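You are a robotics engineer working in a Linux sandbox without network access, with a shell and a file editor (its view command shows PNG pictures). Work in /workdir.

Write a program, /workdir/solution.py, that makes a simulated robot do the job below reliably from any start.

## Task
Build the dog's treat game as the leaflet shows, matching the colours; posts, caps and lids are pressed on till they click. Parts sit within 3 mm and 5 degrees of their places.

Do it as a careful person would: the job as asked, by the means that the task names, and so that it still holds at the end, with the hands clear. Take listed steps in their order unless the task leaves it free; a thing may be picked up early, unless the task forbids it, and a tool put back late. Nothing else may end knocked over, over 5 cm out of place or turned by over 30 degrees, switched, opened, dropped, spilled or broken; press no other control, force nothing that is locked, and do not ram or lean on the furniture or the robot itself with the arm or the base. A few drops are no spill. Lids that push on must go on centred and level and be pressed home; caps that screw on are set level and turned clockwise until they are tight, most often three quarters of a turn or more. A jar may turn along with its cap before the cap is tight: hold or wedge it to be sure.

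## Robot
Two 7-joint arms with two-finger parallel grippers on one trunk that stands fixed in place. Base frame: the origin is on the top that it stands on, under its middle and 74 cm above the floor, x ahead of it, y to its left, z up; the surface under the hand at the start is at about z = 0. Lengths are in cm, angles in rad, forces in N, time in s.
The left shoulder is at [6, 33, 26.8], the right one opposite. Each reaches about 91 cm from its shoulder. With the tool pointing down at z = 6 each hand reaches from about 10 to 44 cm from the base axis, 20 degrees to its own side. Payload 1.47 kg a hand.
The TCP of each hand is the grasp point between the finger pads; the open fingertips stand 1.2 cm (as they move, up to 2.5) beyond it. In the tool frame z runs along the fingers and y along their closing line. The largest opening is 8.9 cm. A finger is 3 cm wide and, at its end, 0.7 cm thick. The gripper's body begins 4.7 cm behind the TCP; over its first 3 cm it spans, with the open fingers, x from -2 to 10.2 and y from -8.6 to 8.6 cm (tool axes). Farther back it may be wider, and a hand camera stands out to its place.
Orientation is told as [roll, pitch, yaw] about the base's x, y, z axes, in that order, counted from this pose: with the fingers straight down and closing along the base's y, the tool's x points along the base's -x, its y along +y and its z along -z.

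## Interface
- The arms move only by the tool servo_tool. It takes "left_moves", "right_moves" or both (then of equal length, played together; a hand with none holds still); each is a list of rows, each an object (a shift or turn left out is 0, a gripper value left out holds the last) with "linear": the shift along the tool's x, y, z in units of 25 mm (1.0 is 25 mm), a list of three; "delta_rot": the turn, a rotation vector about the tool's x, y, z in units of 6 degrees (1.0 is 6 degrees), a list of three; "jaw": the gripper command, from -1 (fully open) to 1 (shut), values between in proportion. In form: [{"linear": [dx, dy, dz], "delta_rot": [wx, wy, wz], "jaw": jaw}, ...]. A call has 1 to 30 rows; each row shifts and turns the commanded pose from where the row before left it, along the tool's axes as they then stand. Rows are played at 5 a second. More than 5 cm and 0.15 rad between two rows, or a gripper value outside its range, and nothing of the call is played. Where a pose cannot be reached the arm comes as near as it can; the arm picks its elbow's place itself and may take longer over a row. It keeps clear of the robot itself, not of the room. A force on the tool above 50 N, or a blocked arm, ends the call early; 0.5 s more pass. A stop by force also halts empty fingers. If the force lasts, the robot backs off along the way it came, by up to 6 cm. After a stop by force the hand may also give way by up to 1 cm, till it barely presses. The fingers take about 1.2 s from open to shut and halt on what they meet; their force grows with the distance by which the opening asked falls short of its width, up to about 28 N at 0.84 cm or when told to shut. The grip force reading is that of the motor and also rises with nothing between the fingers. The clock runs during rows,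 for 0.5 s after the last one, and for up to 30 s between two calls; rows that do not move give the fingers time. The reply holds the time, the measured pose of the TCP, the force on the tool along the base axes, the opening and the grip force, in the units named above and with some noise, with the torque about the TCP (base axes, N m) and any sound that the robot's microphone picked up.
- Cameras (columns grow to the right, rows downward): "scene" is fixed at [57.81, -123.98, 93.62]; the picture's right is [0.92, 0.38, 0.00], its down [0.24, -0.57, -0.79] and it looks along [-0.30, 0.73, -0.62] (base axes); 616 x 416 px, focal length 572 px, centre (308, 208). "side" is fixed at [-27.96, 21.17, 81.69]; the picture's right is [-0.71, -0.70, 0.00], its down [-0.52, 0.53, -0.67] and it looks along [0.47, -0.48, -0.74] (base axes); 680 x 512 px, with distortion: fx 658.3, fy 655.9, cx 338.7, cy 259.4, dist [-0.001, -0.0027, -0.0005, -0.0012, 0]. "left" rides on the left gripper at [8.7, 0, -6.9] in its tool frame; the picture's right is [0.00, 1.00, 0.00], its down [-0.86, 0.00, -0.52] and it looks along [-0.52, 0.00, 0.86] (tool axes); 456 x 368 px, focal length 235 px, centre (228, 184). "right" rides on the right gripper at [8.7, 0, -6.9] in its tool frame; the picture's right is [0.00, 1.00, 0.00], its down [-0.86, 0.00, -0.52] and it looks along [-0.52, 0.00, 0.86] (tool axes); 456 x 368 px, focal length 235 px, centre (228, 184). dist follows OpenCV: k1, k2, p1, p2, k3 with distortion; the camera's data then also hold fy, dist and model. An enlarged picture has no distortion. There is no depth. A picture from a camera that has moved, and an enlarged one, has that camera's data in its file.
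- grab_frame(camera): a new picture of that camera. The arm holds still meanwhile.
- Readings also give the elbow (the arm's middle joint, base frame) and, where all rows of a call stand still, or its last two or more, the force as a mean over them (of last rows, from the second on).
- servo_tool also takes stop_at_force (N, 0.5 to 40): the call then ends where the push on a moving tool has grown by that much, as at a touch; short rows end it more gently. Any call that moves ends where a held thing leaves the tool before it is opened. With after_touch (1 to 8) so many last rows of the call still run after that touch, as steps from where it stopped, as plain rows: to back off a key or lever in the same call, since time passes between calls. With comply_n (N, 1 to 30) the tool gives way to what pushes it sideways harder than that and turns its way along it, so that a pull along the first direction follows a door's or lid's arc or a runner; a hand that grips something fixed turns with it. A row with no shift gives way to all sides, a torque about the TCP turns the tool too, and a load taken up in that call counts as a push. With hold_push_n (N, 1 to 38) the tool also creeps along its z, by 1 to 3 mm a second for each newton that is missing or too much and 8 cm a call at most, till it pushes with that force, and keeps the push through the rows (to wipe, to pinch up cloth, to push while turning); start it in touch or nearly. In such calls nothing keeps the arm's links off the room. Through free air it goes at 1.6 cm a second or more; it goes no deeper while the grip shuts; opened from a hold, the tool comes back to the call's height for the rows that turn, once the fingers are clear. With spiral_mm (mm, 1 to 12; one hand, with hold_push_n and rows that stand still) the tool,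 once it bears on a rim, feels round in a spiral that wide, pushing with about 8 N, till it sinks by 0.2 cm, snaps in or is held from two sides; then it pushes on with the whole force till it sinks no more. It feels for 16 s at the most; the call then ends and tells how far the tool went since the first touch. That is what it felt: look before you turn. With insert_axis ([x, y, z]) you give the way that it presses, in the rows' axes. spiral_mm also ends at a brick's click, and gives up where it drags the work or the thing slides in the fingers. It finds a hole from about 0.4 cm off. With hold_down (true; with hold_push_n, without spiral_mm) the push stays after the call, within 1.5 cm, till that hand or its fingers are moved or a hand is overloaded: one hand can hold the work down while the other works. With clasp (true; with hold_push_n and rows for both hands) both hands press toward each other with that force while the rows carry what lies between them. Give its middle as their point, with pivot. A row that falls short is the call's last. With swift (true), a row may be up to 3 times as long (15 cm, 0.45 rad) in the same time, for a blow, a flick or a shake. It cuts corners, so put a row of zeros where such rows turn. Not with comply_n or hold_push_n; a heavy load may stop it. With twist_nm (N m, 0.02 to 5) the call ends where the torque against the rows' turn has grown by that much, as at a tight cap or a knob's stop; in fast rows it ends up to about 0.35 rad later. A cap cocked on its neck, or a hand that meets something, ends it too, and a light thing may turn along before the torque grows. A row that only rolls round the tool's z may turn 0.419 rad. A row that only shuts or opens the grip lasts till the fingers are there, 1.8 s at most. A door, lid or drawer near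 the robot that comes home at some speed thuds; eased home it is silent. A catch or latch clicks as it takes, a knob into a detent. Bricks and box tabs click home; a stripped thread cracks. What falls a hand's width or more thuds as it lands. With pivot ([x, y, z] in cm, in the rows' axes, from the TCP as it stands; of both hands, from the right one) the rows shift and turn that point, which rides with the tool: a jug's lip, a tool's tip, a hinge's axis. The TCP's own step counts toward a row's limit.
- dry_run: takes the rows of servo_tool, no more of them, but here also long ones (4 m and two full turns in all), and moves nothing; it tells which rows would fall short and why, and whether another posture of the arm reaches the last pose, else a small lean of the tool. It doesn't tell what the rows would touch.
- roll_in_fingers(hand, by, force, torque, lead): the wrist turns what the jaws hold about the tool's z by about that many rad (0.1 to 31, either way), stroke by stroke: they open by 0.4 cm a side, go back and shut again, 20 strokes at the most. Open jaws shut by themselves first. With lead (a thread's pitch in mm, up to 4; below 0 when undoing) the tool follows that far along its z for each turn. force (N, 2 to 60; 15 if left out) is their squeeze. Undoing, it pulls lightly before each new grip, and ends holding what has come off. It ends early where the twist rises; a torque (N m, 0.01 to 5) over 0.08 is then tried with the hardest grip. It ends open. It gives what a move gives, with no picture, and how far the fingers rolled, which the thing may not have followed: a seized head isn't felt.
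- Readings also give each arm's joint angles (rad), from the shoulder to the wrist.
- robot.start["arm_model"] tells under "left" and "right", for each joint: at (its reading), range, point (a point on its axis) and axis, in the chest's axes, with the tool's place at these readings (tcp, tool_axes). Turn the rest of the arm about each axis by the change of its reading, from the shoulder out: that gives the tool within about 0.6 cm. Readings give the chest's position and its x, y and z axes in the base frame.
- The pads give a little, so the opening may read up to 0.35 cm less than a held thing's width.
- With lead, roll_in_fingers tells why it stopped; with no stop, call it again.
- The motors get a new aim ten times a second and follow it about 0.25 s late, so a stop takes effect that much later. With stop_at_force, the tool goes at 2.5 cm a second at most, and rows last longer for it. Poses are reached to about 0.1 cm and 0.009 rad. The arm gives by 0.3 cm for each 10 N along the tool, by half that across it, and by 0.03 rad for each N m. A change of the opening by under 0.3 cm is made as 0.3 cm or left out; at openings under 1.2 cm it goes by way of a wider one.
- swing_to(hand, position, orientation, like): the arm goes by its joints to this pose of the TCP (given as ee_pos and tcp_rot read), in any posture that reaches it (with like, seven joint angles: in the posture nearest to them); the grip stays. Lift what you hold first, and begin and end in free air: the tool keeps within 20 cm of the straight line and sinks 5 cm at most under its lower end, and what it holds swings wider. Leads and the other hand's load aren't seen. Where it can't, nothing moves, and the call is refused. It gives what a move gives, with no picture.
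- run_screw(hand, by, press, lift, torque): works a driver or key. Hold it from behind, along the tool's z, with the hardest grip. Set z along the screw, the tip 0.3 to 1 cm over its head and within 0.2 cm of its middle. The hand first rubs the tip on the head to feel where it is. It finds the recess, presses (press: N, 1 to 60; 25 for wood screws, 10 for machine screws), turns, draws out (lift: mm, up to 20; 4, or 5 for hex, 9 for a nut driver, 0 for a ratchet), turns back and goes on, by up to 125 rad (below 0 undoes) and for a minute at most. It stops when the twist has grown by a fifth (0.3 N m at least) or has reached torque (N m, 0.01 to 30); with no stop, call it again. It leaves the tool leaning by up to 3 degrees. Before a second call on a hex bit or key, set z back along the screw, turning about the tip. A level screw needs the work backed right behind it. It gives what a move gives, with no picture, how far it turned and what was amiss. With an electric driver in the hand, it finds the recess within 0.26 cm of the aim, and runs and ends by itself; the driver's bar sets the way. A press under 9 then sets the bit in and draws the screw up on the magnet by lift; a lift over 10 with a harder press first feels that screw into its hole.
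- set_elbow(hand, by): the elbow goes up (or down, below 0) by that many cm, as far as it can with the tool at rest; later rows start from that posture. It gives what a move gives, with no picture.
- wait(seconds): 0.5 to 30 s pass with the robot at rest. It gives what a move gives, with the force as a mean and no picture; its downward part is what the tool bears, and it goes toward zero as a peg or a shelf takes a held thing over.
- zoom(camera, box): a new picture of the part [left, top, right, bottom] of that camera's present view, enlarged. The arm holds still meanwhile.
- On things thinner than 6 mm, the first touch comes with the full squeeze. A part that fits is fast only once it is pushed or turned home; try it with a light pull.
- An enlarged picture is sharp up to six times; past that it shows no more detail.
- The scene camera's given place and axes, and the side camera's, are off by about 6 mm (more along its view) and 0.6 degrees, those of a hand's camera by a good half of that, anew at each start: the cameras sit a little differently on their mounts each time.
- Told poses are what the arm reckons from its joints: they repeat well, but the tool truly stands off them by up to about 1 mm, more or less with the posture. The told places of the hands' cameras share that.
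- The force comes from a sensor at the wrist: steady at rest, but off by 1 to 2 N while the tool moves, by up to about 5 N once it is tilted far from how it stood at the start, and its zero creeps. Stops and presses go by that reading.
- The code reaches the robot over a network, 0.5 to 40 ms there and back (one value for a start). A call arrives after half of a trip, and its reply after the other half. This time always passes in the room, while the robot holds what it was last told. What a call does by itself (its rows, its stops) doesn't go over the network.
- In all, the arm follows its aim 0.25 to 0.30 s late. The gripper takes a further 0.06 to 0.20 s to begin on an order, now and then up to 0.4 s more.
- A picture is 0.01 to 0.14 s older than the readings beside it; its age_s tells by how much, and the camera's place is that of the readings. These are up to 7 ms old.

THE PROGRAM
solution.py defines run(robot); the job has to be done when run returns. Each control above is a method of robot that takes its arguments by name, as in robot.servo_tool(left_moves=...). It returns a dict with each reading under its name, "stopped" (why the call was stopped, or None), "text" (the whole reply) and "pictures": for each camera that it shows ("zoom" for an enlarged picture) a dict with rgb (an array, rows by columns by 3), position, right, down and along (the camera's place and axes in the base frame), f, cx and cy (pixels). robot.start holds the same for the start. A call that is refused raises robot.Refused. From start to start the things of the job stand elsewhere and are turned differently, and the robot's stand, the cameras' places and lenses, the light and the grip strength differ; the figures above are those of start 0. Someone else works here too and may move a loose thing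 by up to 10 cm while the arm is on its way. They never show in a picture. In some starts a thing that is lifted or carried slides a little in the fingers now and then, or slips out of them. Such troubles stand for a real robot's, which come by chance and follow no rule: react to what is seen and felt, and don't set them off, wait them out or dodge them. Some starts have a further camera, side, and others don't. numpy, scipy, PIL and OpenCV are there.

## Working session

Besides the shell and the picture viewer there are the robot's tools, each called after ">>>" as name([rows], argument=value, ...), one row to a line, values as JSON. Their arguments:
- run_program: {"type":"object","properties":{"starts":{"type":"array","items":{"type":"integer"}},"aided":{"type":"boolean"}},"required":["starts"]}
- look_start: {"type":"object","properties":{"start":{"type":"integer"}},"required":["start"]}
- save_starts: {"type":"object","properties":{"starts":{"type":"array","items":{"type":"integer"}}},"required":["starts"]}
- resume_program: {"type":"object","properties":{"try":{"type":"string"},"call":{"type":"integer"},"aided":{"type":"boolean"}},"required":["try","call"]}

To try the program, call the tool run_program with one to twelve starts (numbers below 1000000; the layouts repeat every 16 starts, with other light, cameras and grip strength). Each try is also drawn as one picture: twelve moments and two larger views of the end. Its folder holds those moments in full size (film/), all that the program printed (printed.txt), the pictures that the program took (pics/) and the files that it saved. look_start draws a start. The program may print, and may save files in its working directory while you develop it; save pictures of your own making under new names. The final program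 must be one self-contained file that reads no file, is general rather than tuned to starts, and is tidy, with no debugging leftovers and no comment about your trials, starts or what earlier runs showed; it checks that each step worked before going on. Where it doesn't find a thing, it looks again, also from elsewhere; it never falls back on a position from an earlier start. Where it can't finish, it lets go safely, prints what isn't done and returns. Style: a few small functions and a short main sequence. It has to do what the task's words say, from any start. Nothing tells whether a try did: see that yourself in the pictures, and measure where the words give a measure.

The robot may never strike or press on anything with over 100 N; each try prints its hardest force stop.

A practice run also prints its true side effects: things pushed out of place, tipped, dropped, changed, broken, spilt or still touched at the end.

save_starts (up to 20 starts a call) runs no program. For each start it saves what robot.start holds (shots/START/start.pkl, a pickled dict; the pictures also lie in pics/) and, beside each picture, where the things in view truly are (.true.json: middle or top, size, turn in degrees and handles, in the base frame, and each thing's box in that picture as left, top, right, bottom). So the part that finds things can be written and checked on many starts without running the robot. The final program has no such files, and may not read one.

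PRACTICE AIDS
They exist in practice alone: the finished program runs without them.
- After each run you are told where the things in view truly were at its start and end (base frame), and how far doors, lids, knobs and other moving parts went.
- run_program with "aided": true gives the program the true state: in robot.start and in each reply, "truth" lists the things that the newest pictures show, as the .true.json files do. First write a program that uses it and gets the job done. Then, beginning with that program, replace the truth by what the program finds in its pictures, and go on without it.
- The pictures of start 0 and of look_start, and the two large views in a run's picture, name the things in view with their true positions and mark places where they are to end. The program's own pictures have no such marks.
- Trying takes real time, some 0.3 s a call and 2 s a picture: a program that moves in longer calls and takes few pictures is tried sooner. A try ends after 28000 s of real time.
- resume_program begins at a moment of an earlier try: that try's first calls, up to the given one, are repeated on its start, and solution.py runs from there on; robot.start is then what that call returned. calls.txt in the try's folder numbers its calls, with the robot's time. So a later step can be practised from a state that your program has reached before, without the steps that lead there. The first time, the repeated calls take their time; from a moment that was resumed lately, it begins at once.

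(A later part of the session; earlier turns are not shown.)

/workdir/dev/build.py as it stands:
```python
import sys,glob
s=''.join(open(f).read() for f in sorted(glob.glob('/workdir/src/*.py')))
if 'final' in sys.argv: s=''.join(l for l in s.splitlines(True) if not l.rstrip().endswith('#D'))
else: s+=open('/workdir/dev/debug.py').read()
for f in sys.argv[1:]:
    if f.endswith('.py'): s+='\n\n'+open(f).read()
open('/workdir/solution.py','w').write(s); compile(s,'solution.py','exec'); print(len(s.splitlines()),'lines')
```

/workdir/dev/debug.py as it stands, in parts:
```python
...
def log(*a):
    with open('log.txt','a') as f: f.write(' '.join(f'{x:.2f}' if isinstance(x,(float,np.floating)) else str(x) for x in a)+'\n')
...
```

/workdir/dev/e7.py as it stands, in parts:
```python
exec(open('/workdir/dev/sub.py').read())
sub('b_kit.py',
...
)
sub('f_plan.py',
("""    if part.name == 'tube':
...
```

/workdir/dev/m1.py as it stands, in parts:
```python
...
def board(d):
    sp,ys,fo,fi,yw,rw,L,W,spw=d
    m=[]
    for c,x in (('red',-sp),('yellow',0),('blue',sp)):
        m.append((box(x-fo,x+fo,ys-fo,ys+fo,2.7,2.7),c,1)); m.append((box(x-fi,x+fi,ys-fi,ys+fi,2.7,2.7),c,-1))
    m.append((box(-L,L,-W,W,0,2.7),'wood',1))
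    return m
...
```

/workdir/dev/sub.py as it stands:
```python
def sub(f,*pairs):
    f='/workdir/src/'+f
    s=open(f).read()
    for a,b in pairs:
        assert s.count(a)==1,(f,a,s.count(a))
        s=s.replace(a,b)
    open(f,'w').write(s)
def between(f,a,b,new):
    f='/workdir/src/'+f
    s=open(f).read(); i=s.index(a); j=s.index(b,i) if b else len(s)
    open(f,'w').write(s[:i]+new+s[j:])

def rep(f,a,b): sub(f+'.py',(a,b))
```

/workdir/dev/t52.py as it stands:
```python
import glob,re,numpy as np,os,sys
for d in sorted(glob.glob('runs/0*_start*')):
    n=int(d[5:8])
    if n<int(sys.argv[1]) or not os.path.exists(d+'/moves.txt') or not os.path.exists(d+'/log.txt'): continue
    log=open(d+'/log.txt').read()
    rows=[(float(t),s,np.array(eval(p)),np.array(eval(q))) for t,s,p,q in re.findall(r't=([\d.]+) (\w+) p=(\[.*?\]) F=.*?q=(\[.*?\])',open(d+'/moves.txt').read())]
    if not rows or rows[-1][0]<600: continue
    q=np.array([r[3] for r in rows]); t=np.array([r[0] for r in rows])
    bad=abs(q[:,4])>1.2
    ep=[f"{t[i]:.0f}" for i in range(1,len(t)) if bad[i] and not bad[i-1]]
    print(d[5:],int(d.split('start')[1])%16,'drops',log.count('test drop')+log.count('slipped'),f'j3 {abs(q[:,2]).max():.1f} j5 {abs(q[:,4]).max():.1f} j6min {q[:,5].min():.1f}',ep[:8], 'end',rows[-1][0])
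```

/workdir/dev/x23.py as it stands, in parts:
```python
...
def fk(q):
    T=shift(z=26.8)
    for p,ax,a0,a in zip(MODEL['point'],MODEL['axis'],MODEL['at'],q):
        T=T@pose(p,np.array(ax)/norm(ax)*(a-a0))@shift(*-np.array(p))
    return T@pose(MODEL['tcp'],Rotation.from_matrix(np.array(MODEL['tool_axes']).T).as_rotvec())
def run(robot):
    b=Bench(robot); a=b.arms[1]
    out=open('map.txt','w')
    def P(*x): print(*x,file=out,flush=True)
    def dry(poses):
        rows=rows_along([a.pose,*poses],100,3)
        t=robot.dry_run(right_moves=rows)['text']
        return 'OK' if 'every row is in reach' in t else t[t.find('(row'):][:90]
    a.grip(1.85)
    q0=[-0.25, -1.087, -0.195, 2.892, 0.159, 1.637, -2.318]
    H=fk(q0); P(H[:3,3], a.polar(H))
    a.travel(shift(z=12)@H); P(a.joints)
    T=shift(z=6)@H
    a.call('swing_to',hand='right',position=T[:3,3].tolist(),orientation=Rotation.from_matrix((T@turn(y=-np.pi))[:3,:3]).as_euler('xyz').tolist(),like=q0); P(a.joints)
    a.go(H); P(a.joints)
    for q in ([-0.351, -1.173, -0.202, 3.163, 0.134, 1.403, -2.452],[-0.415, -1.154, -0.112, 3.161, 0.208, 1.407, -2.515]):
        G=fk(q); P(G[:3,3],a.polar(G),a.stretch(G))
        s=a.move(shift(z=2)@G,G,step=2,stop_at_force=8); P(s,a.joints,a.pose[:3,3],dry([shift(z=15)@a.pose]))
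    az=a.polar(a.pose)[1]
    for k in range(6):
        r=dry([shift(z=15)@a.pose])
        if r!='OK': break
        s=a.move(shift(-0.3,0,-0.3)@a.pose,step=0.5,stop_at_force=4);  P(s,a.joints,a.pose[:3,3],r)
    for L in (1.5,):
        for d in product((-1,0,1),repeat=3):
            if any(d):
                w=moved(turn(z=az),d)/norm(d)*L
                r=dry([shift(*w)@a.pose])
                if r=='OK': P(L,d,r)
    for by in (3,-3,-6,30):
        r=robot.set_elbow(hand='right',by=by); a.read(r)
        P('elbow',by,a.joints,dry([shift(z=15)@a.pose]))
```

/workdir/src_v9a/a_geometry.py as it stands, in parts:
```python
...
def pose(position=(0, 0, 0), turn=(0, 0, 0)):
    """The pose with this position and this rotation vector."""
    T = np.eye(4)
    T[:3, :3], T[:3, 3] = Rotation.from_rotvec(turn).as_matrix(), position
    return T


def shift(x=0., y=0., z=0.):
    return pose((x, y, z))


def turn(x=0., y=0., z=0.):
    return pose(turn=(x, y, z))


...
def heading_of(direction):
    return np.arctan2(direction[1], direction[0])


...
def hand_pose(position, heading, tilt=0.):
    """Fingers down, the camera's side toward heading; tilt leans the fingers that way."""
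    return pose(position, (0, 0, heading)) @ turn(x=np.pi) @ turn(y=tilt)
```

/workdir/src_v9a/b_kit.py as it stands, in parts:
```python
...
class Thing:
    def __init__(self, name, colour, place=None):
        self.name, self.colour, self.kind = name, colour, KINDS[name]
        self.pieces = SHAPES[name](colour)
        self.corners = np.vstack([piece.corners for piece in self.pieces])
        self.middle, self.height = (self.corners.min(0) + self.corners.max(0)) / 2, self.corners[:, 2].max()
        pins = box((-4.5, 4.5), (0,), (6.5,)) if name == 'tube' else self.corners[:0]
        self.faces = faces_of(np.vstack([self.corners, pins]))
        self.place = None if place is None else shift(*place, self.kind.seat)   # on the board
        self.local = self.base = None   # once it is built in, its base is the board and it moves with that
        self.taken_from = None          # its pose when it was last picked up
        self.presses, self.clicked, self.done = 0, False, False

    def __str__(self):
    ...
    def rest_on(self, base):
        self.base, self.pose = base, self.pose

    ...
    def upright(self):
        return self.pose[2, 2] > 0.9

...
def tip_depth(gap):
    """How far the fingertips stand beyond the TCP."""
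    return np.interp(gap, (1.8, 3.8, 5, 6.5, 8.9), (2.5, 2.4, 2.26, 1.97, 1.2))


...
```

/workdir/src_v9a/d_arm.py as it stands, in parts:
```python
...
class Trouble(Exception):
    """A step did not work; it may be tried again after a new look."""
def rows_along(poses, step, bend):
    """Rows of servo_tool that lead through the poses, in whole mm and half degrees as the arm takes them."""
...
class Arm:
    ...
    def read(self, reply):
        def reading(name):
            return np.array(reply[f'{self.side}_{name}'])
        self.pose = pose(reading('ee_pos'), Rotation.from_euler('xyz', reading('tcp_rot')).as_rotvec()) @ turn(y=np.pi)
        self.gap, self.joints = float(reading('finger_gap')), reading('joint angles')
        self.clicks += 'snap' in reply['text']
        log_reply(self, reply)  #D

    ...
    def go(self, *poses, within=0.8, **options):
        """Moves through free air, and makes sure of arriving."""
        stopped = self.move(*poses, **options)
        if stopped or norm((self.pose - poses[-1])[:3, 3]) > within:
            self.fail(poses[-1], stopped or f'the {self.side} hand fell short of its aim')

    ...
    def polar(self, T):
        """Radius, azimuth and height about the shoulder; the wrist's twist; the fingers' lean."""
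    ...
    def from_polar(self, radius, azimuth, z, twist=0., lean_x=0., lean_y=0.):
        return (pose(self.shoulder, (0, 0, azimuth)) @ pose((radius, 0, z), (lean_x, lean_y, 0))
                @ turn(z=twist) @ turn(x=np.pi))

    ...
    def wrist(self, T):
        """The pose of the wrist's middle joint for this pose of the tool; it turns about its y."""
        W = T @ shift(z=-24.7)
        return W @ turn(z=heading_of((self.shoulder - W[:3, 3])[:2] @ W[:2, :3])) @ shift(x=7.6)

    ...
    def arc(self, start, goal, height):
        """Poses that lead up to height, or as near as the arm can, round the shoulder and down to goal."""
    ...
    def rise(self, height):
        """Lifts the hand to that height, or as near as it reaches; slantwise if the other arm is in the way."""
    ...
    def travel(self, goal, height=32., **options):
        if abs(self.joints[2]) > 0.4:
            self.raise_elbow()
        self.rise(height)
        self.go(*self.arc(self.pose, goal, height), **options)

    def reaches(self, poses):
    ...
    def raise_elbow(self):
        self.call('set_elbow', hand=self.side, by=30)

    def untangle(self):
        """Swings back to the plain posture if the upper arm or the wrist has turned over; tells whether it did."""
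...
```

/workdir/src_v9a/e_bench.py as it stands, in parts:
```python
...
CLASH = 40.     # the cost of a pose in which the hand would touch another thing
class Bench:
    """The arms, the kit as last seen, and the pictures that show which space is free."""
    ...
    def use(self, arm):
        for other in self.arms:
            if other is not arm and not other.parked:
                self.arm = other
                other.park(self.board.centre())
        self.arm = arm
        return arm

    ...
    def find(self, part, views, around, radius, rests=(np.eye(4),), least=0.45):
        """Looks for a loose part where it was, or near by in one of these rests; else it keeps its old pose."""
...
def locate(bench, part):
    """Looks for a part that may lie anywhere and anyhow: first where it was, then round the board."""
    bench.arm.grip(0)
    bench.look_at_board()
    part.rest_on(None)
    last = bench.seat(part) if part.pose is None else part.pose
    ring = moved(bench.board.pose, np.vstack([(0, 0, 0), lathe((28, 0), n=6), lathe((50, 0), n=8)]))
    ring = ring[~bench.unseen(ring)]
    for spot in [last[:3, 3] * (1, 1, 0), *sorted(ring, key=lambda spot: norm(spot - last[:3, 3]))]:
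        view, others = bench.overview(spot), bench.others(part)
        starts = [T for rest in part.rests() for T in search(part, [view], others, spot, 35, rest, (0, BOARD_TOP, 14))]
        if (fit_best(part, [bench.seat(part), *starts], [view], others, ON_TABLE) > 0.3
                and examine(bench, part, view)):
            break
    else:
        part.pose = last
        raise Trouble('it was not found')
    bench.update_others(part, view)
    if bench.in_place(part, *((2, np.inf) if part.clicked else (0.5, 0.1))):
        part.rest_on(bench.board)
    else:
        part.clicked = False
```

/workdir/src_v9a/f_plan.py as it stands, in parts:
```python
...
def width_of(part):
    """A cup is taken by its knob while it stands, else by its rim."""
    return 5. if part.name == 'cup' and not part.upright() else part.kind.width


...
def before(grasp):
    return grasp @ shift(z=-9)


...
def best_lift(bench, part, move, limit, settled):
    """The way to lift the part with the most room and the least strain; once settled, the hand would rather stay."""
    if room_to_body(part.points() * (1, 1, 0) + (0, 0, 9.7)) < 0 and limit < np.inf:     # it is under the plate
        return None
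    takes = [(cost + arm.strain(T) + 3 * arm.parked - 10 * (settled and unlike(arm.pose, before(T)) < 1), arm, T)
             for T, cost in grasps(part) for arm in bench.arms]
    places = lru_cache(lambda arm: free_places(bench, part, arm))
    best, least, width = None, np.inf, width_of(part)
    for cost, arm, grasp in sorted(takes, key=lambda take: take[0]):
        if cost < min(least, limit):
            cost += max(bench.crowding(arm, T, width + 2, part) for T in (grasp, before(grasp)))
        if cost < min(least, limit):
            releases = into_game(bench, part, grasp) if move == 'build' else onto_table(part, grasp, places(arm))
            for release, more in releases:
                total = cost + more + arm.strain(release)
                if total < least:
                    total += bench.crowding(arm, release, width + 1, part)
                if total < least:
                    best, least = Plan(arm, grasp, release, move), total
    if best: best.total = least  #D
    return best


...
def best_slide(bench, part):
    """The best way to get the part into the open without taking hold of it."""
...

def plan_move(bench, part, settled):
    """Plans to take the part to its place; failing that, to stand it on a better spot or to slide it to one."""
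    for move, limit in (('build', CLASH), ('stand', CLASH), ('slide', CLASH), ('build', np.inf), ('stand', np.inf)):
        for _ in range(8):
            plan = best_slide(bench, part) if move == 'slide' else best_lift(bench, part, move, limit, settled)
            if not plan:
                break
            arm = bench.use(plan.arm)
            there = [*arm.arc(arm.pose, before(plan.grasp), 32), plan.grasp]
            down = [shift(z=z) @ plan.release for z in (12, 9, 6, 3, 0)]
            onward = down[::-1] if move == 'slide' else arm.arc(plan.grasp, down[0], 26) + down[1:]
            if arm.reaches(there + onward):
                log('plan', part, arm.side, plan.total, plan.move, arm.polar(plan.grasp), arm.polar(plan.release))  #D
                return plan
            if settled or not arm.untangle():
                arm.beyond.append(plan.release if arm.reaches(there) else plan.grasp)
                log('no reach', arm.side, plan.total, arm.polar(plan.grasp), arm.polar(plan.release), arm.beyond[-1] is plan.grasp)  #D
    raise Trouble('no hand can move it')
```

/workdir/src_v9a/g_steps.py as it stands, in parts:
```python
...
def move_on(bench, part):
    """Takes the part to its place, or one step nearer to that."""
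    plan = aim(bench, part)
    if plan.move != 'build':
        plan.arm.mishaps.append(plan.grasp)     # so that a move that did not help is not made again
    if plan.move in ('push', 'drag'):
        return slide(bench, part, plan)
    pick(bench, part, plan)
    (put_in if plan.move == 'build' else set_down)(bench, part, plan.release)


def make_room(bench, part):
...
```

```bash
cd /workdir; cat dev/sub.py; python3 - <<'EOF'
exec(open('/workdir/dev/sub.py').read())
rep('d_arm', """        self.rise(height)
        self.go(*self.arc(self.pose, goal, height), **options)""", """        self.rise(height)
        self.untangle()
        self.go(*self.arc(self.pose, goal, height), **options)""")
rep('b_kit', """        self.taken_from = None          # its pose when it was last picked up
""", """        self.taken_from = None          # its pose when it was last picked up
        self.in_the_open = False        # whether a hand has stood it where there is room all round
""")
rep('f_plan', """    best, least, width = None, np.inf, width_of(part)
""", """    best, least, width = None, limit if move == 'build' else np.inf, width_of(part)
""")
between('f_plan.py', "def plan_move(", "    raise Trouble('no hand can move it')", '''def can_reach(plan, settled):
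    """Whether the arm gets through the plan; if not, notes the pose that is to blame."""
    arm, down = plan.arm, [shift(z=z) @ plan.release for z in (12, 9, 6, 3, 0)]
    there = [*arm.arc(arm.pose, before(plan.grasp), 32), plan.grasp]
    onward = down[::-1] if plan.move in ('push', 'drag') else arm.arc(plan.grasp, down[0], 26) + down[1:]
    if arm.reaches(there + onward):
        return True
    if settled or not arm.untangle():
        by_itself = settled or arm.reaches(arm.arc(arm.pose, down[0], 26) + down[1:])
        arm.beyond.append(plan.grasp if by_itself else plan.release)
        log('no reach', arm.side, plan.total, arm.polar(plan.grasp), arm.polar(plan.release), arm.beyond[-1] is plan.grasp)  #D
    return False


def plan_move(bench, part, settled):
    """Plans to take the part to its place; failing that, to stand it on a better spot or to slide it to one."""
    detours = [] if part.in_the_open else [('stand', CLASH), ('slide', CLASH)]
    for move, limit in (('build', CLASH), *detours, ('build', np.inf), ('stand', np.inf)):
        for _ in range(8):
            plan = best_slide(bench, part) if move == 'slide' else best_lift(bench, part, move, limit, settled)
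            if not plan:
                break
            arm = bench.use(plan.arm)  #D
            bench.use(plan.arm)
            if can_reach(plan, settled):
                log('plan', part, arm.side, plan.total, plan.move, arm.polar(plan.grasp), arm.polar(plan.release))  #D
                return plan
''')
rep('g_steps', """    (put_in if plan.move == 'build' else set_down)(bench, part, plan.release)
""", """    (put_in if plan.move == 'build' else set_down)(bench, part, plan.release)
    part.in_the_open = part.upright()
""")
rep('e_bench', """    part.rest_on(None)
    last =""", """    part.rest_on(None)
    part.in_the_open = False
    last =""")
EOF
tail -32 src/f_plan.py; python3 dev/t52.py 59 | tail -30
```

```text
def sub(f,*pairs):
    f='/workdir/src/'+f
    s=open(f).read()
    for a,b in pairs:
        assert s.count(a)==1,(f,a,s.count(a))
        s=s.replace(a,b)
    open(f,'w').write(s)
def between(f,a,b,new):
    f='/workdir/src/'+f
    s=open(f).read(); i=s.index(a); j=s.index(b,i) if b else len(s)
    open(f,'w').write(s[:i]+new+s[j:])

def rep(f,a,b): sub(f+'.py',(a,b))
    if best: best.total = least  #D
    return best


def can_reach(plan, settled):
    """Whether the arm gets through the plan; if not, notes the pose that is to blame."""
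    arm, down = plan.arm, [shift(z=z) @ plan.release for z in (12, 9, 6, 3, 0)]
    there = [*arm.arc(arm.pose, before(plan.grasp), 32), plan.grasp]
    onward = down[::-1] if plan.move in ('push', 'drag') else arm.arc(plan.grasp, down[0], 26) + down[1:]
    if arm.reaches(there + onward):
        return True
    if settled or not arm.untangle():
        by_itself = settled or arm.reaches(arm.arc(arm.pose, down[0], 26) + down[1:])
        arm.beyond.append(plan.grasp if by_itself else plan.release)
        log('no reach', arm.side, plan.total, arm.polar(plan.grasp), arm.polar(plan.release), arm.beyond[-1] is plan.grasp)  #D
    return False


def plan_move(bench, part, settled):
    """Plans to take the part to its place; failing that, to stand it on a better spot or to slide it to one."""
    detours = [] if part.in_the_open else [('stand', CLASH), ('slide', CLASH)]
    for move, limit in (('build', CLASH), *detours, ('build', np.inf), ('stand', np.inf)):
        for _ in range(8):
            plan = best_slide(bench, part) if move == 'slide' else best_lift(bench, part, move, limit, settled)
            if not plan:
                break
            arm = bench.use(plan.arm)  #D
            bench.use(plan.arm)
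            if can_reach(plan, settled):
                log('plan', part, arm.side, plan.total, plan.move, arm.polar(plan.grasp), arm.polar(plan.release))  #D
                return plan
    raise Trouble('no hand can move it')
065_start122 10 drops 0 j3 1.8 j5 1.2 j6min -0.1 ['777'] end 887.1
065_start124 12 drops 0 j3 0.9 j5 0.4 j6min 0.5 [] end 837.0
065_start126 14 drops 0 j3 1.7 j5 2.3 j6min 0.2 ['781'] end 851.8
065_start138 10 drops 0 j3 1.7 j5 1.3 j6min -0.1 ['826', '876'] end 934.4
065_start140 12 drops 0 j3 3.0 j5 1.2 j6min -0.0 ['824'] end 880.6
065_start141 13 drops 0 j3 1.7 j5 0.9 j6min 0.5 [] end 841.2
065_start142 14 drops 0 j3 3.1 j5 3.0 j6min -1.7 ['730', '771'] end 842.5
068_start125 13 drops 0 j3 3.0 j5 1.0 j6min 0.4 [] end 804.2
068_start144 0 drops 0 j3 0.9 j5 0.8 j6min 0.4 [] end 886.3
068_start148 4 drops 0 j3 1.5 j5 1.4 j6min 0.4 ['790'] end 852.5
068_start151 7 drops 1 j3 1.7 j5 1.4 j6min 0.5 ['839'] end 1090.1
068_start154 10 drops 3 j3 1.6 j5 1.3 j6min 0.4 ['939'] end 1187.9
068_start156 12 drops 0 j3 1.7 j5 1.0 j6min 0.4 [] end 888.3
068_start157 13 drops 0 j3 1.6 j5 1.0 j6min 0.4 [] end 879.4
068_start158 14 drops 1 j3 1.8 j5 0.9 j6min 0.5 [] end 888.3
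```

```bash
cd /workdir; python3 - <<'EOF'
import re,glob,ast
for d in sorted(glob.glob('runs/068*')+glob.glob('runs/065*')+glob.glob('runs/05[678]*')):
    try: L=open(d+'/moves.txt').read().splitlines()
    except: continue
    ev=[];prev={}
    for l in L:
        m=re.match(r't=([\d.]+) (\w+) p=(\[.*?\]).*q=(\[.*?\])',l)
        if not m: continue
        q=ast.literal_eval(m[4]); p=ast.literal_eval(m[3])
        big=abs(q[2])>1.7 or abs(q[4])>1.7
        if big and not prev.get(m[2]): ev.append([m[1],m[2][0],[round(x) for x in p],[round(x,1) for x in (q[1],q[2],q[4])],1])
        elif big: [e for e in ev if e[1]==m[2][0]][-1][4]+=1
        prev[m[2]]=big
    if ev: print(d[5:],ev)
EOF
grep -B1 "^no reach" runs/06[58]*/log.txt runs/05[5-8]*/log.txt | grep -c "no reach"; for f in runs/06[58]*/log.txt runs/05[5-8]*/log.txt; do grep -v "^   dry" $f | grep -B1 "^no reach" | grep -A1 "^fit#\|^orient" | grep "^no reach" | sed "s#^#$f #" | cut -c1-170; done
```

```text
056_start0 [['1299.8', 'r', [22, -59, 6], [-1.6, -1.8, -1.5], 2]]
056_start1 [['105.5', 'r', [9, 11, 11], [-0.3, 1.9, 0.4], 2], ['109.5', 'r', [9, 11, 14], [-0.2, 1.7, 0.2], 1], ['1081.2', 'l', [42, 0, 12], [-0.2, 1.8, 3.0], 9]]
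056_start15 [['288.0', 'r', [20, -72, 14], [-0.4, -1.9, 0.8], 49]]
056_start2 [['321.7', 'r', [45, -19, 4], [-0.2, 2.4, -0.4], 3], ['473.4', 'r', [45, 0, 11], [-0.5, 1.8, 1.5], 3], ['480.1', 'r', [43, -3, 7], [-0.6, 1.9, 1.6], 46]]
056_start3 [['773.5', 'l', [53, 18, 12], [-0.2, -1.9, -3.0], 9], ['1338.8', 'l', [39, 4, 36], [0.5, 2.7, -0.3], 66], ['1504.6', 'l', [46, 19, 6], [-0.4, 1.9, 0.7], 124]]
056_start6 [['974.7', 'r', [58, -66, 8], [0.5, -0.1, 2.3], 9], ['1404.9', 'r', [29, -38, 6], [-1.4, -1.7, -1.3], 2]]
057_start10 [['984.6', 'r', [14, -68, 12], [-1.3, -1.7, -0.4], 10], ['1934.0', 'r', [34, -54, 9], [-0.4, -0.7, -1.8], 5]]
057_start13 [['444.8', 'r', [17, 8, 7], [-0.3, 2.0, 0.5], 42]]
057_start14 [['107.7', 'r', [12, 10, 11], [-0.3, 1.7, 0.4], 2], ['1570.4', 'r', [29, -61, 16], [-0.7, -0.9, -1.8], 10], ['1630.5', 'r', [27, -52, 8], [-0.7, -1.7, 0.3], 3]]
057_start19 [['1366.6', 'l', [41, 22, 2], [-0.3, -2.0, -0.5], 2]]
057_start20 [['564.7', 'r', [18, 0, 6], [0.1, 1.8, -0.3], 7], ['1427.8', 'r', [24, -61, 9], [-0.4, -0.4, -1.9], 5], ['1724.0', 'r', [38, -66, 9], [0.1, -0.9, 1.9], 6]]
057_start23 [['1231.1', 'r', [41, -27, 12], [-0.5, -1.7, 0.7], 10], ['1283.2', 'r', [23, -65, 12], [-0.1, -2.5, -0.6], 34], ['1372.9', 'r', [34, 4, 25], [0.7, -1.8, 0.7], 2]]
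057_start28 [['1045.6', 'r', [40, -63, 9], [-0.1, -2.0, 0.1], 6], ['1105.4', 'r', [32, -48, 9], [-0.2, -1.9, -0.0], 28]]
057_start8 [['1180.9', 'r', [14, -68, 12], [-0.2, -2.2, 1.0], 12], ['1212.3', 'r', [14, -68, 6], [0.0, -2.4, 0.4], 35], ['1294.7', 'r', [39, -30, 22], [1.0, -2.1, 0.8], 6], ['1495.5', 'r', [23, -79, 12], [-0.5, -1.7, -2.9], 9]]
058_start10 [['913.7', 'r', [44, -45, 9], [-0.5, -2.0, 0.6], 21], ['1723.9', 'r', [35, -56, 6], [-0.1, -0.3, -2.1], 3], ['1898.1', 'r', [32, -70, 3], [-1.4, -1.7, -1.0], 2], ['1903.3', 'r', [32, -70, 6], [-0.6, -2.7, -0.2], 11], ['2059.8', 'r', [31, -54, 3], [-0.1, -0.7, -1.9], 2], ['2072.4', 'r', [45, -63, 12], [-0.5, -1.7, -2.9], 46]]
058_start13 [['784.0', 'r', [26, 12, 12], [-0.2, 1.9, 3.0], 9], ['1863.2', 'r', [21, -32, 20], [-0.1, -0.6, -2.6], 27]]
058_start22 [['932.9', 'r', [16, -81, 11], [-0.5, -1.7, -2.9], 9], ['1147.2', 'r', [16, -81, 12], [-0.7, -1.7, -2.8], 9], ['1909.1', 'r', [40, -68, 12], [-0.7, 2.1, -0.3], 8], ['2035.5', 'r', [39, -66, 15], [-0.7, 1.8, -2.2], 37]]
058_start26 [['690.3', 'r', [15, -74, 19], [-0.3, -1.8, 0.9], 14], ['721.5', 'r', [16, -74, 12], [1.3, -1.7, 1.2], 1], ['724.9', 'r', [16, -74, 26], [0.4, -2.1, 0.4], 27], ['787.0', 'r', [8, -69, 19], [0.3, -2.0, -0.9], 42], ['874.4', 'r', [16, 6, 31], [0.9, -2.1, 0.8], 1], ['1108.3', 'r', [14, -68, 12], [-0.6, -1.7, 0.6], 10]]
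058_start27 [['1557.4', 'r', [32, 9, 12], [-0.8, 2.0, -0.3], 11], ['1659.4', 'l', [42, 0, 12], [-0.5, 1.7, 2.9], 11], ['2204.9', 'r', [35, -67, 3], [0.2, 0.1, 1.7], 2]]
065_start122 [['771.9', 'r', [30, -67, 6], [-0.5, -1.8, -0.1], 2]]
065_start125 [['376.3', 'r', [14, -68, 9], [-0.5, -1.9, 0.8], 33]]
065_start126 [['781.3', 'r', [32, -59, 13], [-1.0, -1.2, -1.8], 10]]
065_start138 [['876.4', 'r', [29, -44, 6], [-1.6, -1.7, -1.2], 2]]
065_start140 [['814.7', 'r', [39, -64, 10], [-0.6, -1.8, -0.7], 33]]
065_start142 [['770.8', 'r', [27, -63, 13], [-1.7, -1.6, -1.8], 3], ['776.9', 'r', [30, -65, 9], [-1.7, -1.8, -1.8], 36]]
068_start125 [['736.1', 'r', [36, -50, 12], [-0.7, -1.8, -0.1], 3], ['742.2', 'r', [36, -47, 9], [-0.7, -1.8, -0.0], 4], ['750.0', 'r', [36, -44, 9], [-0.2, -2.0, 0.5], 28]]
068_start156 [['778.7', 'r', [32, -57, 6], [-0.4, -1.7, 0.0], 2]]
068_start158 [['108.5', 'r', [13, 10, 11], [-0.2, 1.8, 0.3], 2]]
258
runs/065_start126/log.txt no reach right -2.28 [34.65 -0.35  6.15  0.97  0.5  -0.34] [15.01  0.49  8.05 -1.57 -0.6   0.  ] False
runs/068_start156/log.txt no reach right -1.37 [34.9  -0.76  6.15  1.81  0.58  0.14] [16.41  0.63  8.04 -1.48 -0.6  -0.06] False
runs/068_start158/log.txt no reach right -2.08 [35.   -0.35  6.15  1.37  0.59 -0.12] [15.39  0.52  8.04 -1.59 -0.6   0.01] False
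runs/055_start12/log.txt no reach right -1.22 [49.16 -1.07  6.16 -0.49 -0.21 -0.4 ] [16.63  0.61  8.04 -1.47 -0.45 -0.05] True
runs/055_start12/log.txt no reach right -0.44 [48.71 -1.07  5.95 -0.41 -0.36 -0.82] [16.73  0.63  7.81 -1.63 -0.9   0.04] False
runs/055_start4/log.txt no reach right 0.37 [32.87 -0.78  6.15  0.89  0.47 -0.38] [16.29  0.4   7.98 -1.42 -0.59 -0.1 ] False
runs/055_start7/log.txt no reach right 4.34 [47.84 -0.65  5.95 -0.01 -0.01 -0.9 ] [12.64  0.17  7.81 -1.57 -0.9  -0.  ] False
runs/055_start7/log.txt no reach right 95.06 [48.55 -0.65  6.16  0.57  0.24 -0.38] [12.77  0.13  8.05 -1.79 -0.44  0.1 ] False
runs/055_start7/log.txt no reach left 56.10 [81.59 -1.21  6.15 -0.41 -0.24 -0.55] [65.33 -1.38  8.02 -0.15 -0.09 -0.59] False
runs/057_start10/log.txt no reach right 25.22 [13.24 -0.02  6.15  1.88  0.57  0.18] [16.03  0.65  8.01 -1.66 -0.6   0.05] False
runs/057_start10/log.txt no reach right 26.97 [13.92 -0.06  6.31  2.07  0.92  0.5 ] [15.76  0.65  7.96 -1.35 -0.67 -0.15] False
runs/057_start10/log.txt no reach right 98.62 [14.16  0.3   6.01 -1.7  -0.59  0.08] [14.13  0.06  6.01 -1.45 -0.6  -0.07] True
runs/057_start23/log.txt no reach right 7.98 [21.35 -0.75  6.15  1.25  0.57 -0.19] [12.48  0.2   8.08 -1.74 -0.59  0.1 ] False
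runs/058_start10/log.txt no reach right -2.48 [42.05  0.45  6.15  0.96  0.49 -0.35] [16.    0.64  8.01 -1.53 -0.6  -0.03] False
runs/058_start13/log.txt no reach right -0.41 [48.65 -0.8   5.95  0.17  0.15 -0.89] [14.98  0.19  7.84 -1.4  -0.89 -0.15] False
runs/058_start26/log.txt no reach right 28.55 [12.08  0.68  5.87 -0.8   0.37  0.36] [42.   -1.36  3.17 -1.84  0.5  -0.14] True
```

```bash
cd /workdir; python3 - <<'EOF'
s=open('dev/x23.py').read()
head=s[:s.index('def run(robot)')]
open('dev/x24.py','w').write(head+'''
def run(robot):
    b=Bench(robot); a=b.arms[1]
    b.board.pose=pose((24.76,-23.12,0),(0,0,np.radians(-103.35)))
    cup=b.parts[-1]
    out=open('map.txt','w')
    def P(*x): print(*x,file=out,flush=True)
    def dry(poses):
        rows=rows_along([a.pose,*poses],100,3)
        t=robot.dry_run(right_moves=rows)['text']
        return 'OK' if 'every row is in reach' in t else t[t.find('row'):t.find('(')].replace('row ','').replace(' ','')+('P' if 'another posture' in t else '')
    def hold(at,tw,tilt):
        tips=(1.2*np.sin(tilt),0,3.3+1.4*abs(np.sin(tilt)))
        return pose(at,(0,0,a.polar(pose(at))[1]+tw))@hand_pose(tips,0,tilt)@shift(z=-tip_depth(1.86))
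    def straighten():
        q0=a.joints.copy(); T=a.pose.copy()
        az=heading_of(a.wrist(T)[:3,3]-a.shoulder)
        like=[az,q0[1],0,q0[3],0,q0[5],q0[6]]
        t0=robot.wait(seconds=0.5)['time_s']
        try: r=robot.swing_to(hand='right',position=T[:3,3].tolist(),orientation=Rotation.from_matrix((T@turn(y=-np.pi))[:3,:3]).as_euler('xyz').tolist(),like=like)
        except robot.Refused as e: P('   refused',e); return
        a.read(r)
        path=np.array([fk(q)[:3,3] for q in np.linspace(q0,a.joints,11)])-fk(q0)[:3,3]
        P('   straighten',q0,'->',a.joints,'az %.2f dt %.1f err %.2f dev %.1f sink %.1f'%(az,r['time_s']-t0,norm((a.pose-T)[:3,3]),norm(path,axis=1).max(),path[:,2].min()),r['stopped'])
    def trav(goal,h):
        a.rise(h); straighten()
        poses=a.arc(a.pose,goal,h); s=a.move(*poses[:-1]); straighten(); s2=a.move(goal)
        P('  arrived',a.joints,s,s2,norm((a.pose-goal)[:3,3]))
    seat=b.seat(cup)[:3,3]
    for radius,tw,tilt in ((21.6,1.89,0.9),(21.6,1.4,0.75),(35,1.0,0.6),(49,1.3,0.9),(42,-1.4,0.9)):
        R=hold(seat,-1.73,tilt); down=[shift(z=z)@R for z in (12,9,6,3,0)]
        G=shift(z=5)@hold(a.from_polar(radius,-0.72,0)[:3,3],tw,tilt)
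        P('case',radius,tw,tilt,'chain',dry([*a.arc(a.pose,before(G),32),G]+a.arc(G,down[0],26)+down[1:]))
        trav(before(G),32)
        P('  chain',dry([G]+a.arc(G,down[0],26)+down[1:]),'single',[dry([T]) for T in (down[0],down[-1])])
        trav(down[0],24)
        P('  down',dry(down[1:]),dry([shift(-0.6,0,0)@T for T in down]))
''')
EOF
python3 dev/build.py dev/x24.py
```

```text
1616 lines
```

>>> resume_program(try="068_start151", call=497, aided=true)

```text
start 151: the program ran to its end; ended at 884 s after 101 calls; force stops 0; side effects: none; picture: runs/074_start151/film.png
truly, at the start (base frame, cm): treat game board middle [24.6, -23.3, 1.4], turned -103.0 degrees; green cup middle [33.8, -45.8, 2.3], turned 106.0 degrees; green cup middle [22.3, -47.2, 2.3], turned 97.0 degrees; green cup middle [39.9, -58.5, 2.3], turned 108.0 degrees; treat tube middle [14.1, -49.5, 5.0], turned -105.0 degrees; treat tube middle [21.9, -62.7, 5.0], turned -78.0 degrees; red post middle [12.3, 11.4, 6.0], turned -73.0 degrees; red post cap middle [23.7, 15.0, 1.0], turned -122.0 degrees; yellow post middle [11.7, 2.5, 6.0], turned -120.0 degrees; yellow post cap middle [41.4, -5.9, 1.0], turned -70.0 degrees; blue post middle [21.4, -2.9, 6.0], turned -90.0 degrees; blue post cap middle [29.1, -0.6, 1.0], turned -88.0 degrees; orange lid middle [43.2, 2.1, 0.8], turned 85.0 degrees; orange lid middle [33.4, 10.6, 0.8], turned 118.0 degrees; leaflet middle [59.7, -24.2, 13.3], turned -93.0 degrees
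truly, at the end (base frame, cm): treat game board middle [24.7, -23.2, 1.4], turned -103.0 degrees; green cup middle [20.5, -22.1, 4.2], turned -105.0 degrees; green cup middle [22.3, -47.2, 2.3], turned 97.0 degrees; green cup middle [22.8, -12.7, 4.2], turned -74.0 degrees; treat tube middle [27.5, -28.8, 9.1], turned 77.0 degrees; treat tube middle [29.8, -19.4, 9.1], turned 77.0 degrees; red post middle [30.9, -14.8, 6.9], turned -103.0 degrees; red post cap middle [30.9, -14.8, 12.7], turned -103.0 degrees; yellow post middle [28.6, -24.1, 6.9], turned 77.0 degrees; yellow post cap middle [28.6, -24.1, 12.7], turned -14.0 degrees; blue post middle [26.4, -33.5, 6.9], turned -103.0 degrees; blue post cap middle [26.4, -33.5, 12.8], turned -103.0 degrees; orange lid middle [27.5, -28.8, 13.8], turned 131.0 degrees; orange lid middle [29.8, -19.4, 13.8], turned 141.0 degrees; leaflet middle [59.7, -24.2, 13.3], turned -93.0 degrees
```

```bash
cd /workdir; cat runs/074_start151/map.txt
```

```text
case 21.6 1.89 0.9 chain OK
   straighten [ 0.87 -0.9   0.15  2.47 -0.17  1.72 -1.05] -> [ 0.9  -0.9   0.13  2.47 -0.19  1.73 -1.03] az 1.13 dt 0.9 err 0.05 dev 0.0 sink 0.0 None
   straighten [ 0.26 -1.25 -1.14  2.15 -0.14  1.83 -1.58] -> [-0.58 -0.3  -0.79  2.13  0.35  1.94 -2.44] az -1.52 dt 1.8 err 0.06 dev 3.8 sink -0.0 None
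  arrived [-0.55 -0.02 -0.88  2.37  0.41  1.61 -2.76] None None 0.09955998797101938
  chain 10P single ['1P', '1P']
   straighten [-0.56 -0.2  -0.85  2.28  0.34  1.76 -2.58] -> [-1.18 -0.13 -0.27  2.27  0.4   1.8  -2.67] az -1.51 dt 1.4 err 0.02 dev 0.3 sink 0.0 None
   straighten [ 0.12 -1.02  0.83  2.74 -0.09  1.74  2.06] -> [ 0.77 -0.7   0.27  2.72 -0.33  1.86  2.54] az 1.17 dt 1.5 err 0.04 dev 0.6 sink 0.0 None
  arrived [ 0.76 -0.63  0.29  2.79 -0.3   1.73  2.6 ] None None 0.05615218347016231
  down OK OK
case 21.6 1.4 0.75 chain 20P
   straighten [ 0.75 -0.75  0.26  2.52 -0.38  2.07  2.42] -> [ 0.78 -0.74  0.24  2.52 -0.38  2.08  2.44] az 1.17 dt 0.8 err 0.01 dev 0.0 sink 0.0 None
   straighten [ 0.41 -2.02 -0.73  2.4  -0.56  1.93 -0.63] -> [-0.61 -0.94 -0.75  2.46  0.16  1.63 -1.74] az -1.74 dt 2.0 err 0.05 dev 4.3 sink 0.0 None
  arrived [-0.61 -0.86 -1.    2.75 -0.    1.29 -1.96] None None 0.06890946912127394
  chain 10P single ['1P', '1P']
   straighten [-0.64 -0.93 -0.85  2.64  0.07  1.46 -1.85] -> [-1.31 -0.61 -0.29  2.62  0.41  1.58 -2.3 ] az -1.73 dt 1.6 err 0.07 dev 1.0 sink -0.0 None
   straighten [-0.04 -1.22  0.72  2.77  0.02  1.7   1.67] -> [ 0.48 -0.95  0.33  2.76 -0.23  1.76  2.12] az 0.97 dt 1.4 err 0.05 dev 0.5 sink -0.0 None
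  arrived [ 0.48 -0.87  0.48  2.84 -0.17  1.66  2.34] None None 0.06770426663556584
  down OK OK
case 35 1.0 0.6 chain OK
   straighten [ 0.44 -0.93  0.39  2.54 -0.29  1.96  2.17] -> [ 0.81 -0.84  0.16  2.52 -0.36  2.05  2.42] az 1.10 dt 1.2 err 0.03 dev 0.1 sink -0.0 None
   straighten [ 0.74 -1.94 -0.68  2.38 -0.98  1.85 -0.18] -> [-0.34 -0.9  -0.69  2.48  0.03  1.16 -1.16] az -1.33 dt 2.0 err 0.07 dev 6.4 sink -0.0 None
  arrived [-0.31 -0.81 -0.91  2.77 -0.04  0.8  -1.34] None None 0.055868481171419467
  chain OK single ['1P', '1P']
   straighten [-0.35 -0.88 -0.79  2.68 -0.02  0.96 -1.25] -> [-0.84 -0.65 -0.35  2.66  0.44  1.04 -1.64] az -1.32 dt 1.3 err 0.07 dev 0.8 sink -0.0 None
   straighten [ 0.13 -1.21  0.59  2.78 -0.02  1.72  1.9 ] -> [ 0.6  -1.01  0.24  2.77 -0.23  1.78  2.3 ] az 1.00 dt 1.3 err 0.04 dev 0.4 sink 0.0 None
  arrived [ 0.6  -1.    0.27  2.88 -0.2   1.67  2.33] None None 0.06702985508903751
  down OK OK
case 49 1.3 0.9 chain OK
   straighten [ 0.58 -0.98  0.22  2.54 -0.28  1.96  2.21] -> [ 0.75 -0.95  0.12  2.53 -0.32  2.    2.34] az 0.99 dt 0.9 err 0.04 dev 0.1 sink -0.0 None
   straighten [ 0.9  -1.76 -1.    1.88 -0.88  1.57 -0.77] -> [-1.36  0.08  0.08  1.88  0.85  1.54 -2.05] az -1.32 dt 3.5 err 0.06 dev 28.9 sink -0.1 None
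  arrived [-1.31  0.27  0.06  2.06  0.9   1.28 -2.31] None None 0.09689808970898552
  chain 10P single ['1P', '1P']
   straighten [-1.31  0.15  0.04  2.    0.87  1.4  -2.18] -> [-1.31  0.15  0.04  2.    0.87  1.4  -2.19] az -1.32 dt 0.8 err 0.03 dev 0.1 sink -0.1 None
   straighten [-0.02 -1.13  0.89  2.74 -0.02  1.72  1.87] -> [ 0.61 -0.74  0.37  2.72 -0.3   1.82  2.4 ] az 1.13 dt 1.4 err 0.04 dev 0.8 sink 0.0 None
  arrived [ 0.6  -0.67  0.44  2.8  -0.26  1.7   2.52] None None 0.04914509277842992
  down OK OK
case 42 -1.4 0.9 chain OK
   straighten [ 0.61 -0.78  0.37  2.52 -0.36  2.04  2.33] -> [ 0.76 -0.74  0.25  2.52 -0.38  2.08  2.43] az 1.17 dt 0.9 err 0.05 dev 0.1 sink -0.1 None
   straighten [ 0.24 -0.03 -0.32  1.98 -0.79  1.67  2.16] -> [-0.16 -0.03  0.07  1.98 -0.78  1.66  2.15] az -0.05 dt 1.7 err 0.05 dev 0.1 sink 0.0 None
  arrived [-0.16  0.17  0.05  2.18 -0.82  1.37  2.42] None None 0.15615574559968307
  chain OK single ['OK', 'OK']
   straighten [-0.15  0.04  0.05  2.11 -0.79  1.51  2.29] -> [ 0.41  0.05 -0.52  2.11 -0.77  1.49  2.27] az -0.04 dt 1.4 err 0.04 dev 0.1 sink -0.1 None
   straighten [ 0.96 -0.68  0.1   2.71 -0.36  1.9   2.64] -> [ 0.85 -0.69  0.2   2.71 -0.34  1.88  2.58] az 1.17 dt 0.9 err 0.04 dev 0.0 sink 0.0 None
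  arrived [ 0.83 -0.62  0.22  2.79 -0.32  1.75  2.64] None None 0.10634971418482378
  down OK OK
```

```bash
cd /workdir; python3 - <<'EOF'
s=open('dev/x24.py').read()
i=s.index('    def straighten'); j=s.index('    seat=b.seat')
s=s[:i]+'''    def straighten():
        q0=a.joints.copy()
        if abs(q0[2])>0.4: a.raise_elbow()
        P('   raise',q0,'->',a.joints)
    def trav(goal,h):
        a.rise(h)
        poses=a.arc(a.pose,goal,h)
        for leg in (poses[:4],poses[4:7],poses[7:9],poses[9:]):
            straighten(); s=a.move(*leg)
        P('  arrived',a.joints,s,norm((a.pose-goal)[:3,3]))
'''+s[j:]
open('dev/x25.py','w').write(s)
EOF
python3 dev/build.py dev/x25.py
```

```text
1612 lines
```

>>> resume_program(try="068_start151", call=497, aided=true)

```text
start 151: the program ran to its end; ended at 873 s after 104 calls; force stops 0; side effects: none; picture: runs/075_start151/film.png
truly, at the start (base frame, cm): treat game board middle [24.6, -23.3, 1.4], turned -103.0 degrees; green cup middle [33.8, -45.8, 2.3], turned 106.0 degrees; green cup middle [22.3, -47.2, 2.3], turned 97.0 degrees; green cup middle [39.9, -58.5, 2.3], turned 108.0 degrees; treat tube middle [14.1, -49.5, 5.0], turned -105.0 degrees; treat tube middle [21.9, -62.7, 5.0], turned -78.0 degrees; red post middle [12.3, 11.4, 6.0], turned -73.0 degrees; red post cap middle [23.7, 15.0, 1.0], turned -122.0 degrees; yellow post middle [11.7, 2.5, 6.0], turned -120.0 degrees; yellow post cap middle [41.4, -5.9, 1.0], turned -70.0 degrees; blue post middle [21.4, -2.9, 6.0], turned -90.0 degrees; blue post cap middle [29.1, -0.6, 1.0], turned -88.0 degrees; orange lid middle [43.2, 2.1, 0.8], turned 85.0 degrees; orange lid middle [33.4, 10.6, 0.8], turned 118.0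 degrees; leaflet middle [59.7, -24.2, 13.3], turned -93.0 degrees
truly, at the end (base frame, cm): treat game board middle [24.7, -23.2, 1.4], turned -103.0 degrees; green cup middle [20.5, -22.1, 4.2], turned -105.0 degrees; green cup middle [22.3, -47.2, 2.3], turned 97.0 degrees; green cup middle [22.8, -12.7, 4.2], turned -74.0 degrees; treat tube middle [27.5, -28.8, 9.1], turned 77.0 degrees; treat tube middle [29.8, -19.4, 9.1], turned 77.0 degrees; red post middle [30.9, -14.8, 6.9], turned -103.0 degrees; red post cap middle [30.9, -14.8, 12.7], turned -103.0 degrees; yellow post middle [28.6, -24.1, 6.9], turned 77.0 degrees; yellow post cap middle [28.6, -24.1, 12.7], turned -14.0 degrees; blue post middle [26.4, -33.5, 6.9], turned -103.0 degrees; blue post cap middle [26.4, -33.5, 12.8], turned -103.0 degrees; orange lid middle [27.5, -28.8, 13.8], turned 131.0 degrees; orange lid middle [29.8, -19.4, 13.8], turned 141.0 degrees; leaflet middle [59.7, -24.2, 13.3], turned -93.0 degrees
```

```bash
cd /workdir; cat runs/075_start151/map.txt
```

```text
case 21.6 1.89 0.9 chain OK
   raise [ 0.87 -0.9   0.15  2.47 -0.17  1.72 -1.05] -> [ 0.87 -0.9   0.15  2.47 -0.17  1.72 -1.05]
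   raise [ 0.67 -0.78 -0.42  2.33 -0.15  1.77 -1.31] -> [ 0.29 -0.7  -0.18  2.34 -0.03  1.75 -1.52]
   raise [ 0.12 -0.65 -0.79  2.21  0.06  1.81 -1.84] -> [-0.32 -0.47 -0.48  2.21  0.2   1.84 -2.07]
   raise [-0.42 -0.36 -0.91  2.13  0.31  1.92 -2.37] -> [-0.61 -0.29 -0.76  2.12  0.35  1.95 -2.44]
  arrived [-0.58 -0.01 -0.84  2.37  0.41  1.6  -2.76] None 0.1680513959113751
  chain OK single ['1P', '1P']
   raise [-0.59 -0.2  -0.81  2.28  0.34  1.76 -2.58] -> [-0.59 -0.2  -0.81  2.27  0.34  1.76 -2.58]
   raise [-0.65 -0.56 -0.01  2.49  0.08  1.63 -0.8 ] -> [-0.65 -0.56 -0.01  2.49  0.08  1.63 -0.8 ]
   raise [-0.68 -1.15  0.78  2.66  0.16  1.69  0.55] -> [ 0.27 -0.77  0.08  2.65 -0.25  1.73  1.24]
   raise [ 0.24 -0.92  0.73  2.74 -0.16  1.76  2.19] -> [ 0.75 -0.7   0.28  2.71 -0.33  1.86  2.54]
  arrived [ 0.73 -0.63  0.31  2.79 -0.3   1.73  2.6 ] None 0.01286763771613364
  down OK OK
case 21.6 1.4 0.75 chain 20P
   raise [ 0.72 -0.74  0.27  2.52 -0.37  2.07  2.41] -> [ 0.72 -0.74  0.27  2.52 -0.37  2.07  2.41]
   raise [ 0.92 -1.07 -0.44  2.42 -0.41  2.06  1.37] -> [ 0.35 -0.93 -0.16  2.46 -0.28  1.9   0.97]
   raise [ 0.51 -1.51 -0.68  2.4  -0.43  1.91  0.05] -> [-0.75 -0.84 -0.22  2.44  0.15  1.72 -0.98]
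   raise [-0.59 -0.95 -0.75  2.45  0.15  1.63 -1.73] -> [-1.36 -0.63 -0.24  2.42  0.45  1.8  -2.2 ]
  arrived [-1.35 -0.48 -0.27  2.72  0.44  1.42 -2.44] None 0.11422196883553182
  chain 10P single ['1P', '1P']
   raise [-1.38 -0.59 -0.24  2.61  0.44  1.6  -2.33] -> [-1.38 -0.59 -0.24  2.61  0.44  1.6  -2.33]
   raise [-1.44 -1.06  0.44  2.68  0.45  1.72 -1.06] -> [-1.09 -0.96  0.21  2.69  0.3   1.61 -0.83]
   raise [-0.85 -1.49  0.74  2.73  0.35  1.76  0.38] -> [ 0.06 -1.02  0.2   2.75 -0.14  1.66  1.18]
   raise [ 0.13 -1.11  0.71  2.76 -0.05  1.72  2.  ] -> [ 0.75 -0.84  0.21  2.74 -0.3   1.83  2.47]
  arrived [ 0.74 -0.79  0.24  2.83 -0.28  1.71  2.51] None 0.06388165618206068
  down OK OK
case 35 1.0 0.6 chain OK
   raise [ 0.73 -0.84  0.21  2.52 -0.34  2.03  2.37] -> [ 0.73 -0.84  0.21  2.52 -0.34  2.03  2.37]
   raise [ 0.9  -1.07 -0.41  2.45 -0.52  1.92  1.49] -> [ 0.51 -0.97 -0.23  2.48 -0.4   1.77  1.24]
   raise [ 0.64 -1.41 -0.68  2.43 -0.68  1.7   0.38] -> [-0.52 -0.84 -0.2   2.49  0.09  1.36 -0.48]
   raise [-0.36 -0.88 -0.66  2.48  0.05  1.16 -1.18] -> [-1.11 -0.64 -0.13  2.45  0.54  1.32 -1.63]
  arrived [-1.06 -0.52 -0.16  2.73  0.65  0.97 -1.87] None 0.05314435790515316
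  chain 11P single ['1P', '1P']
   raise [-1.1  -0.6  -0.13  2.64  0.59  1.12 -1.76] -> [-1.1  -0.6  -0.13  2.64  0.59  1.12 -1.76]
   raise [-1.18 -1.02  0.42  2.71  0.53  1.39 -0.61] -> [-0.96 -0.96  0.27  2.73  0.39  1.31 -0.46]
   raise [-0.85 -1.5   0.69  2.74  0.43  1.68  0.5 ] -> [ 0.06 -1.07  0.17  2.77 -0.14  1.53  1.28]
   raise [ 0.16 -1.19  0.57  2.78 -0.04  1.72  1.93] -> [ 0.64 -1.    0.22  2.77 -0.24  1.78  2.32]
  arrived [ 0.64 -0.98  0.25  2.88 -0.22  1.67  2.37] None 0.032056971355684305
  down OK OK
case 49 1.3 0.9 chain OK
   raise [ 0.61 -0.97  0.21  2.54 -0.29  1.96  2.24] -> [ 0.61 -0.97  0.21  2.54 -0.29  1.96  2.24]
   raise [ 0.83 -0.98 -0.6   2.34 -0.49  1.73  1.2 ] -> [-0.17 -0.73 -0.01  2.38 -0.04  1.53  0.61]
   raise [ 0.11 -0.46 -0.85  2.15  0.19  1.31 -0.78] -> [-0.4  -0.31 -0.45  2.13  0.4   1.38 -0.96]
   raise [-0.5   0.12 -0.83  1.86  0.92  1.61 -2.09] -> [-0.5   0.12 -0.83  1.86  0.92  1.61 -2.09]
  arrived [-0.57  0.36 -0.76  2.03  1.08  1.47 -2.42] None 0.14919595630689841
  chain 10P single ['1P', '1P']
   raise [-0.54  0.21 -0.79  1.98  0.97  1.51 -2.25] -> [-0.54  0.21 -0.79  1.98  0.98  1.52 -2.25]
   raise [-0.36 -0.41 -0.23  2.4   0.14  1.19 -0.38] -> [-0.36 -0.41 -0.23  2.4   0.14  1.19 -0.38]
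   raise [-0.37 -0.89  0.56  2.65 -0.01  1.46  1.03] -> [-0.03 -0.76  0.29  2.63 -0.19  1.49  1.26]
   raise [ 0.15 -0.99  0.8   2.74 -0.11  1.75  2.09] -> [ 0.82 -0.69  0.22  2.71 -0.33  1.87  2.56]
  arrived [ 0.81 -0.62  0.25  2.79 -0.31  1.74  2.63] None 0.09897093318699221
  down OK OK
case 42 -1.4 0.9 chain OK
   raise [ 0.81 -0.73  0.22  2.52 -0.38  2.09  2.46] -> [ 0.81 -0.73  0.22  2.52 -0.38  2.09  2.46]
   raise [ 0.61 -0.46 -0.01  2.36 -0.6   1.93  2.4 ] -> [ 0.61 -0.46 -0.01  2.36 -0.6   1.93  2.4 ]
   raise [ 0.42 -0.21 -0.23  2.15 -0.74  1.78  2.27] -> [ 0.42 -0.21 -0.23  2.15 -0.74  1.78  2.27]
   raise [ 0.28 -0.02 -0.36  1.97 -0.79  1.68  2.17] -> [ 0.28 -0.02 -0.36  1.97 -0.79  1.68  2.17]
  arrived [ 0.24  0.17 -0.37  2.19 -0.77  1.32  2.39] None 0.09654313385916745
  chain OK single ['OK', 'OK']
   raise [ 0.26  0.04 -0.36  2.12 -0.78  1.49  2.28] -> [ 0.26  0.04 -0.36  2.12 -0.78  1.49  2.28]
   raise [ 0.52 -0.23 -0.22  2.38 -0.71  1.64  2.44] -> [ 0.52 -0.23 -0.22  2.38 -0.71  1.64  2.44]
   raise [ 0.69 -0.49  0.03  2.6  -0.52  1.76  2.55] -> [ 0.69 -0.49  0.03  2.6  -0.52  1.76  2.55]
   raise [ 0.86 -0.68  0.19  2.71 -0.34  1.88  2.59] -> [ 0.86 -0.68  0.19  2.71 -0.34  1.88  2.59]
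  arrived [ 0.87 -0.61  0.18  2.79 -0.34  1.75  2.65] None 0.10793619479831175
  down OK OK
```

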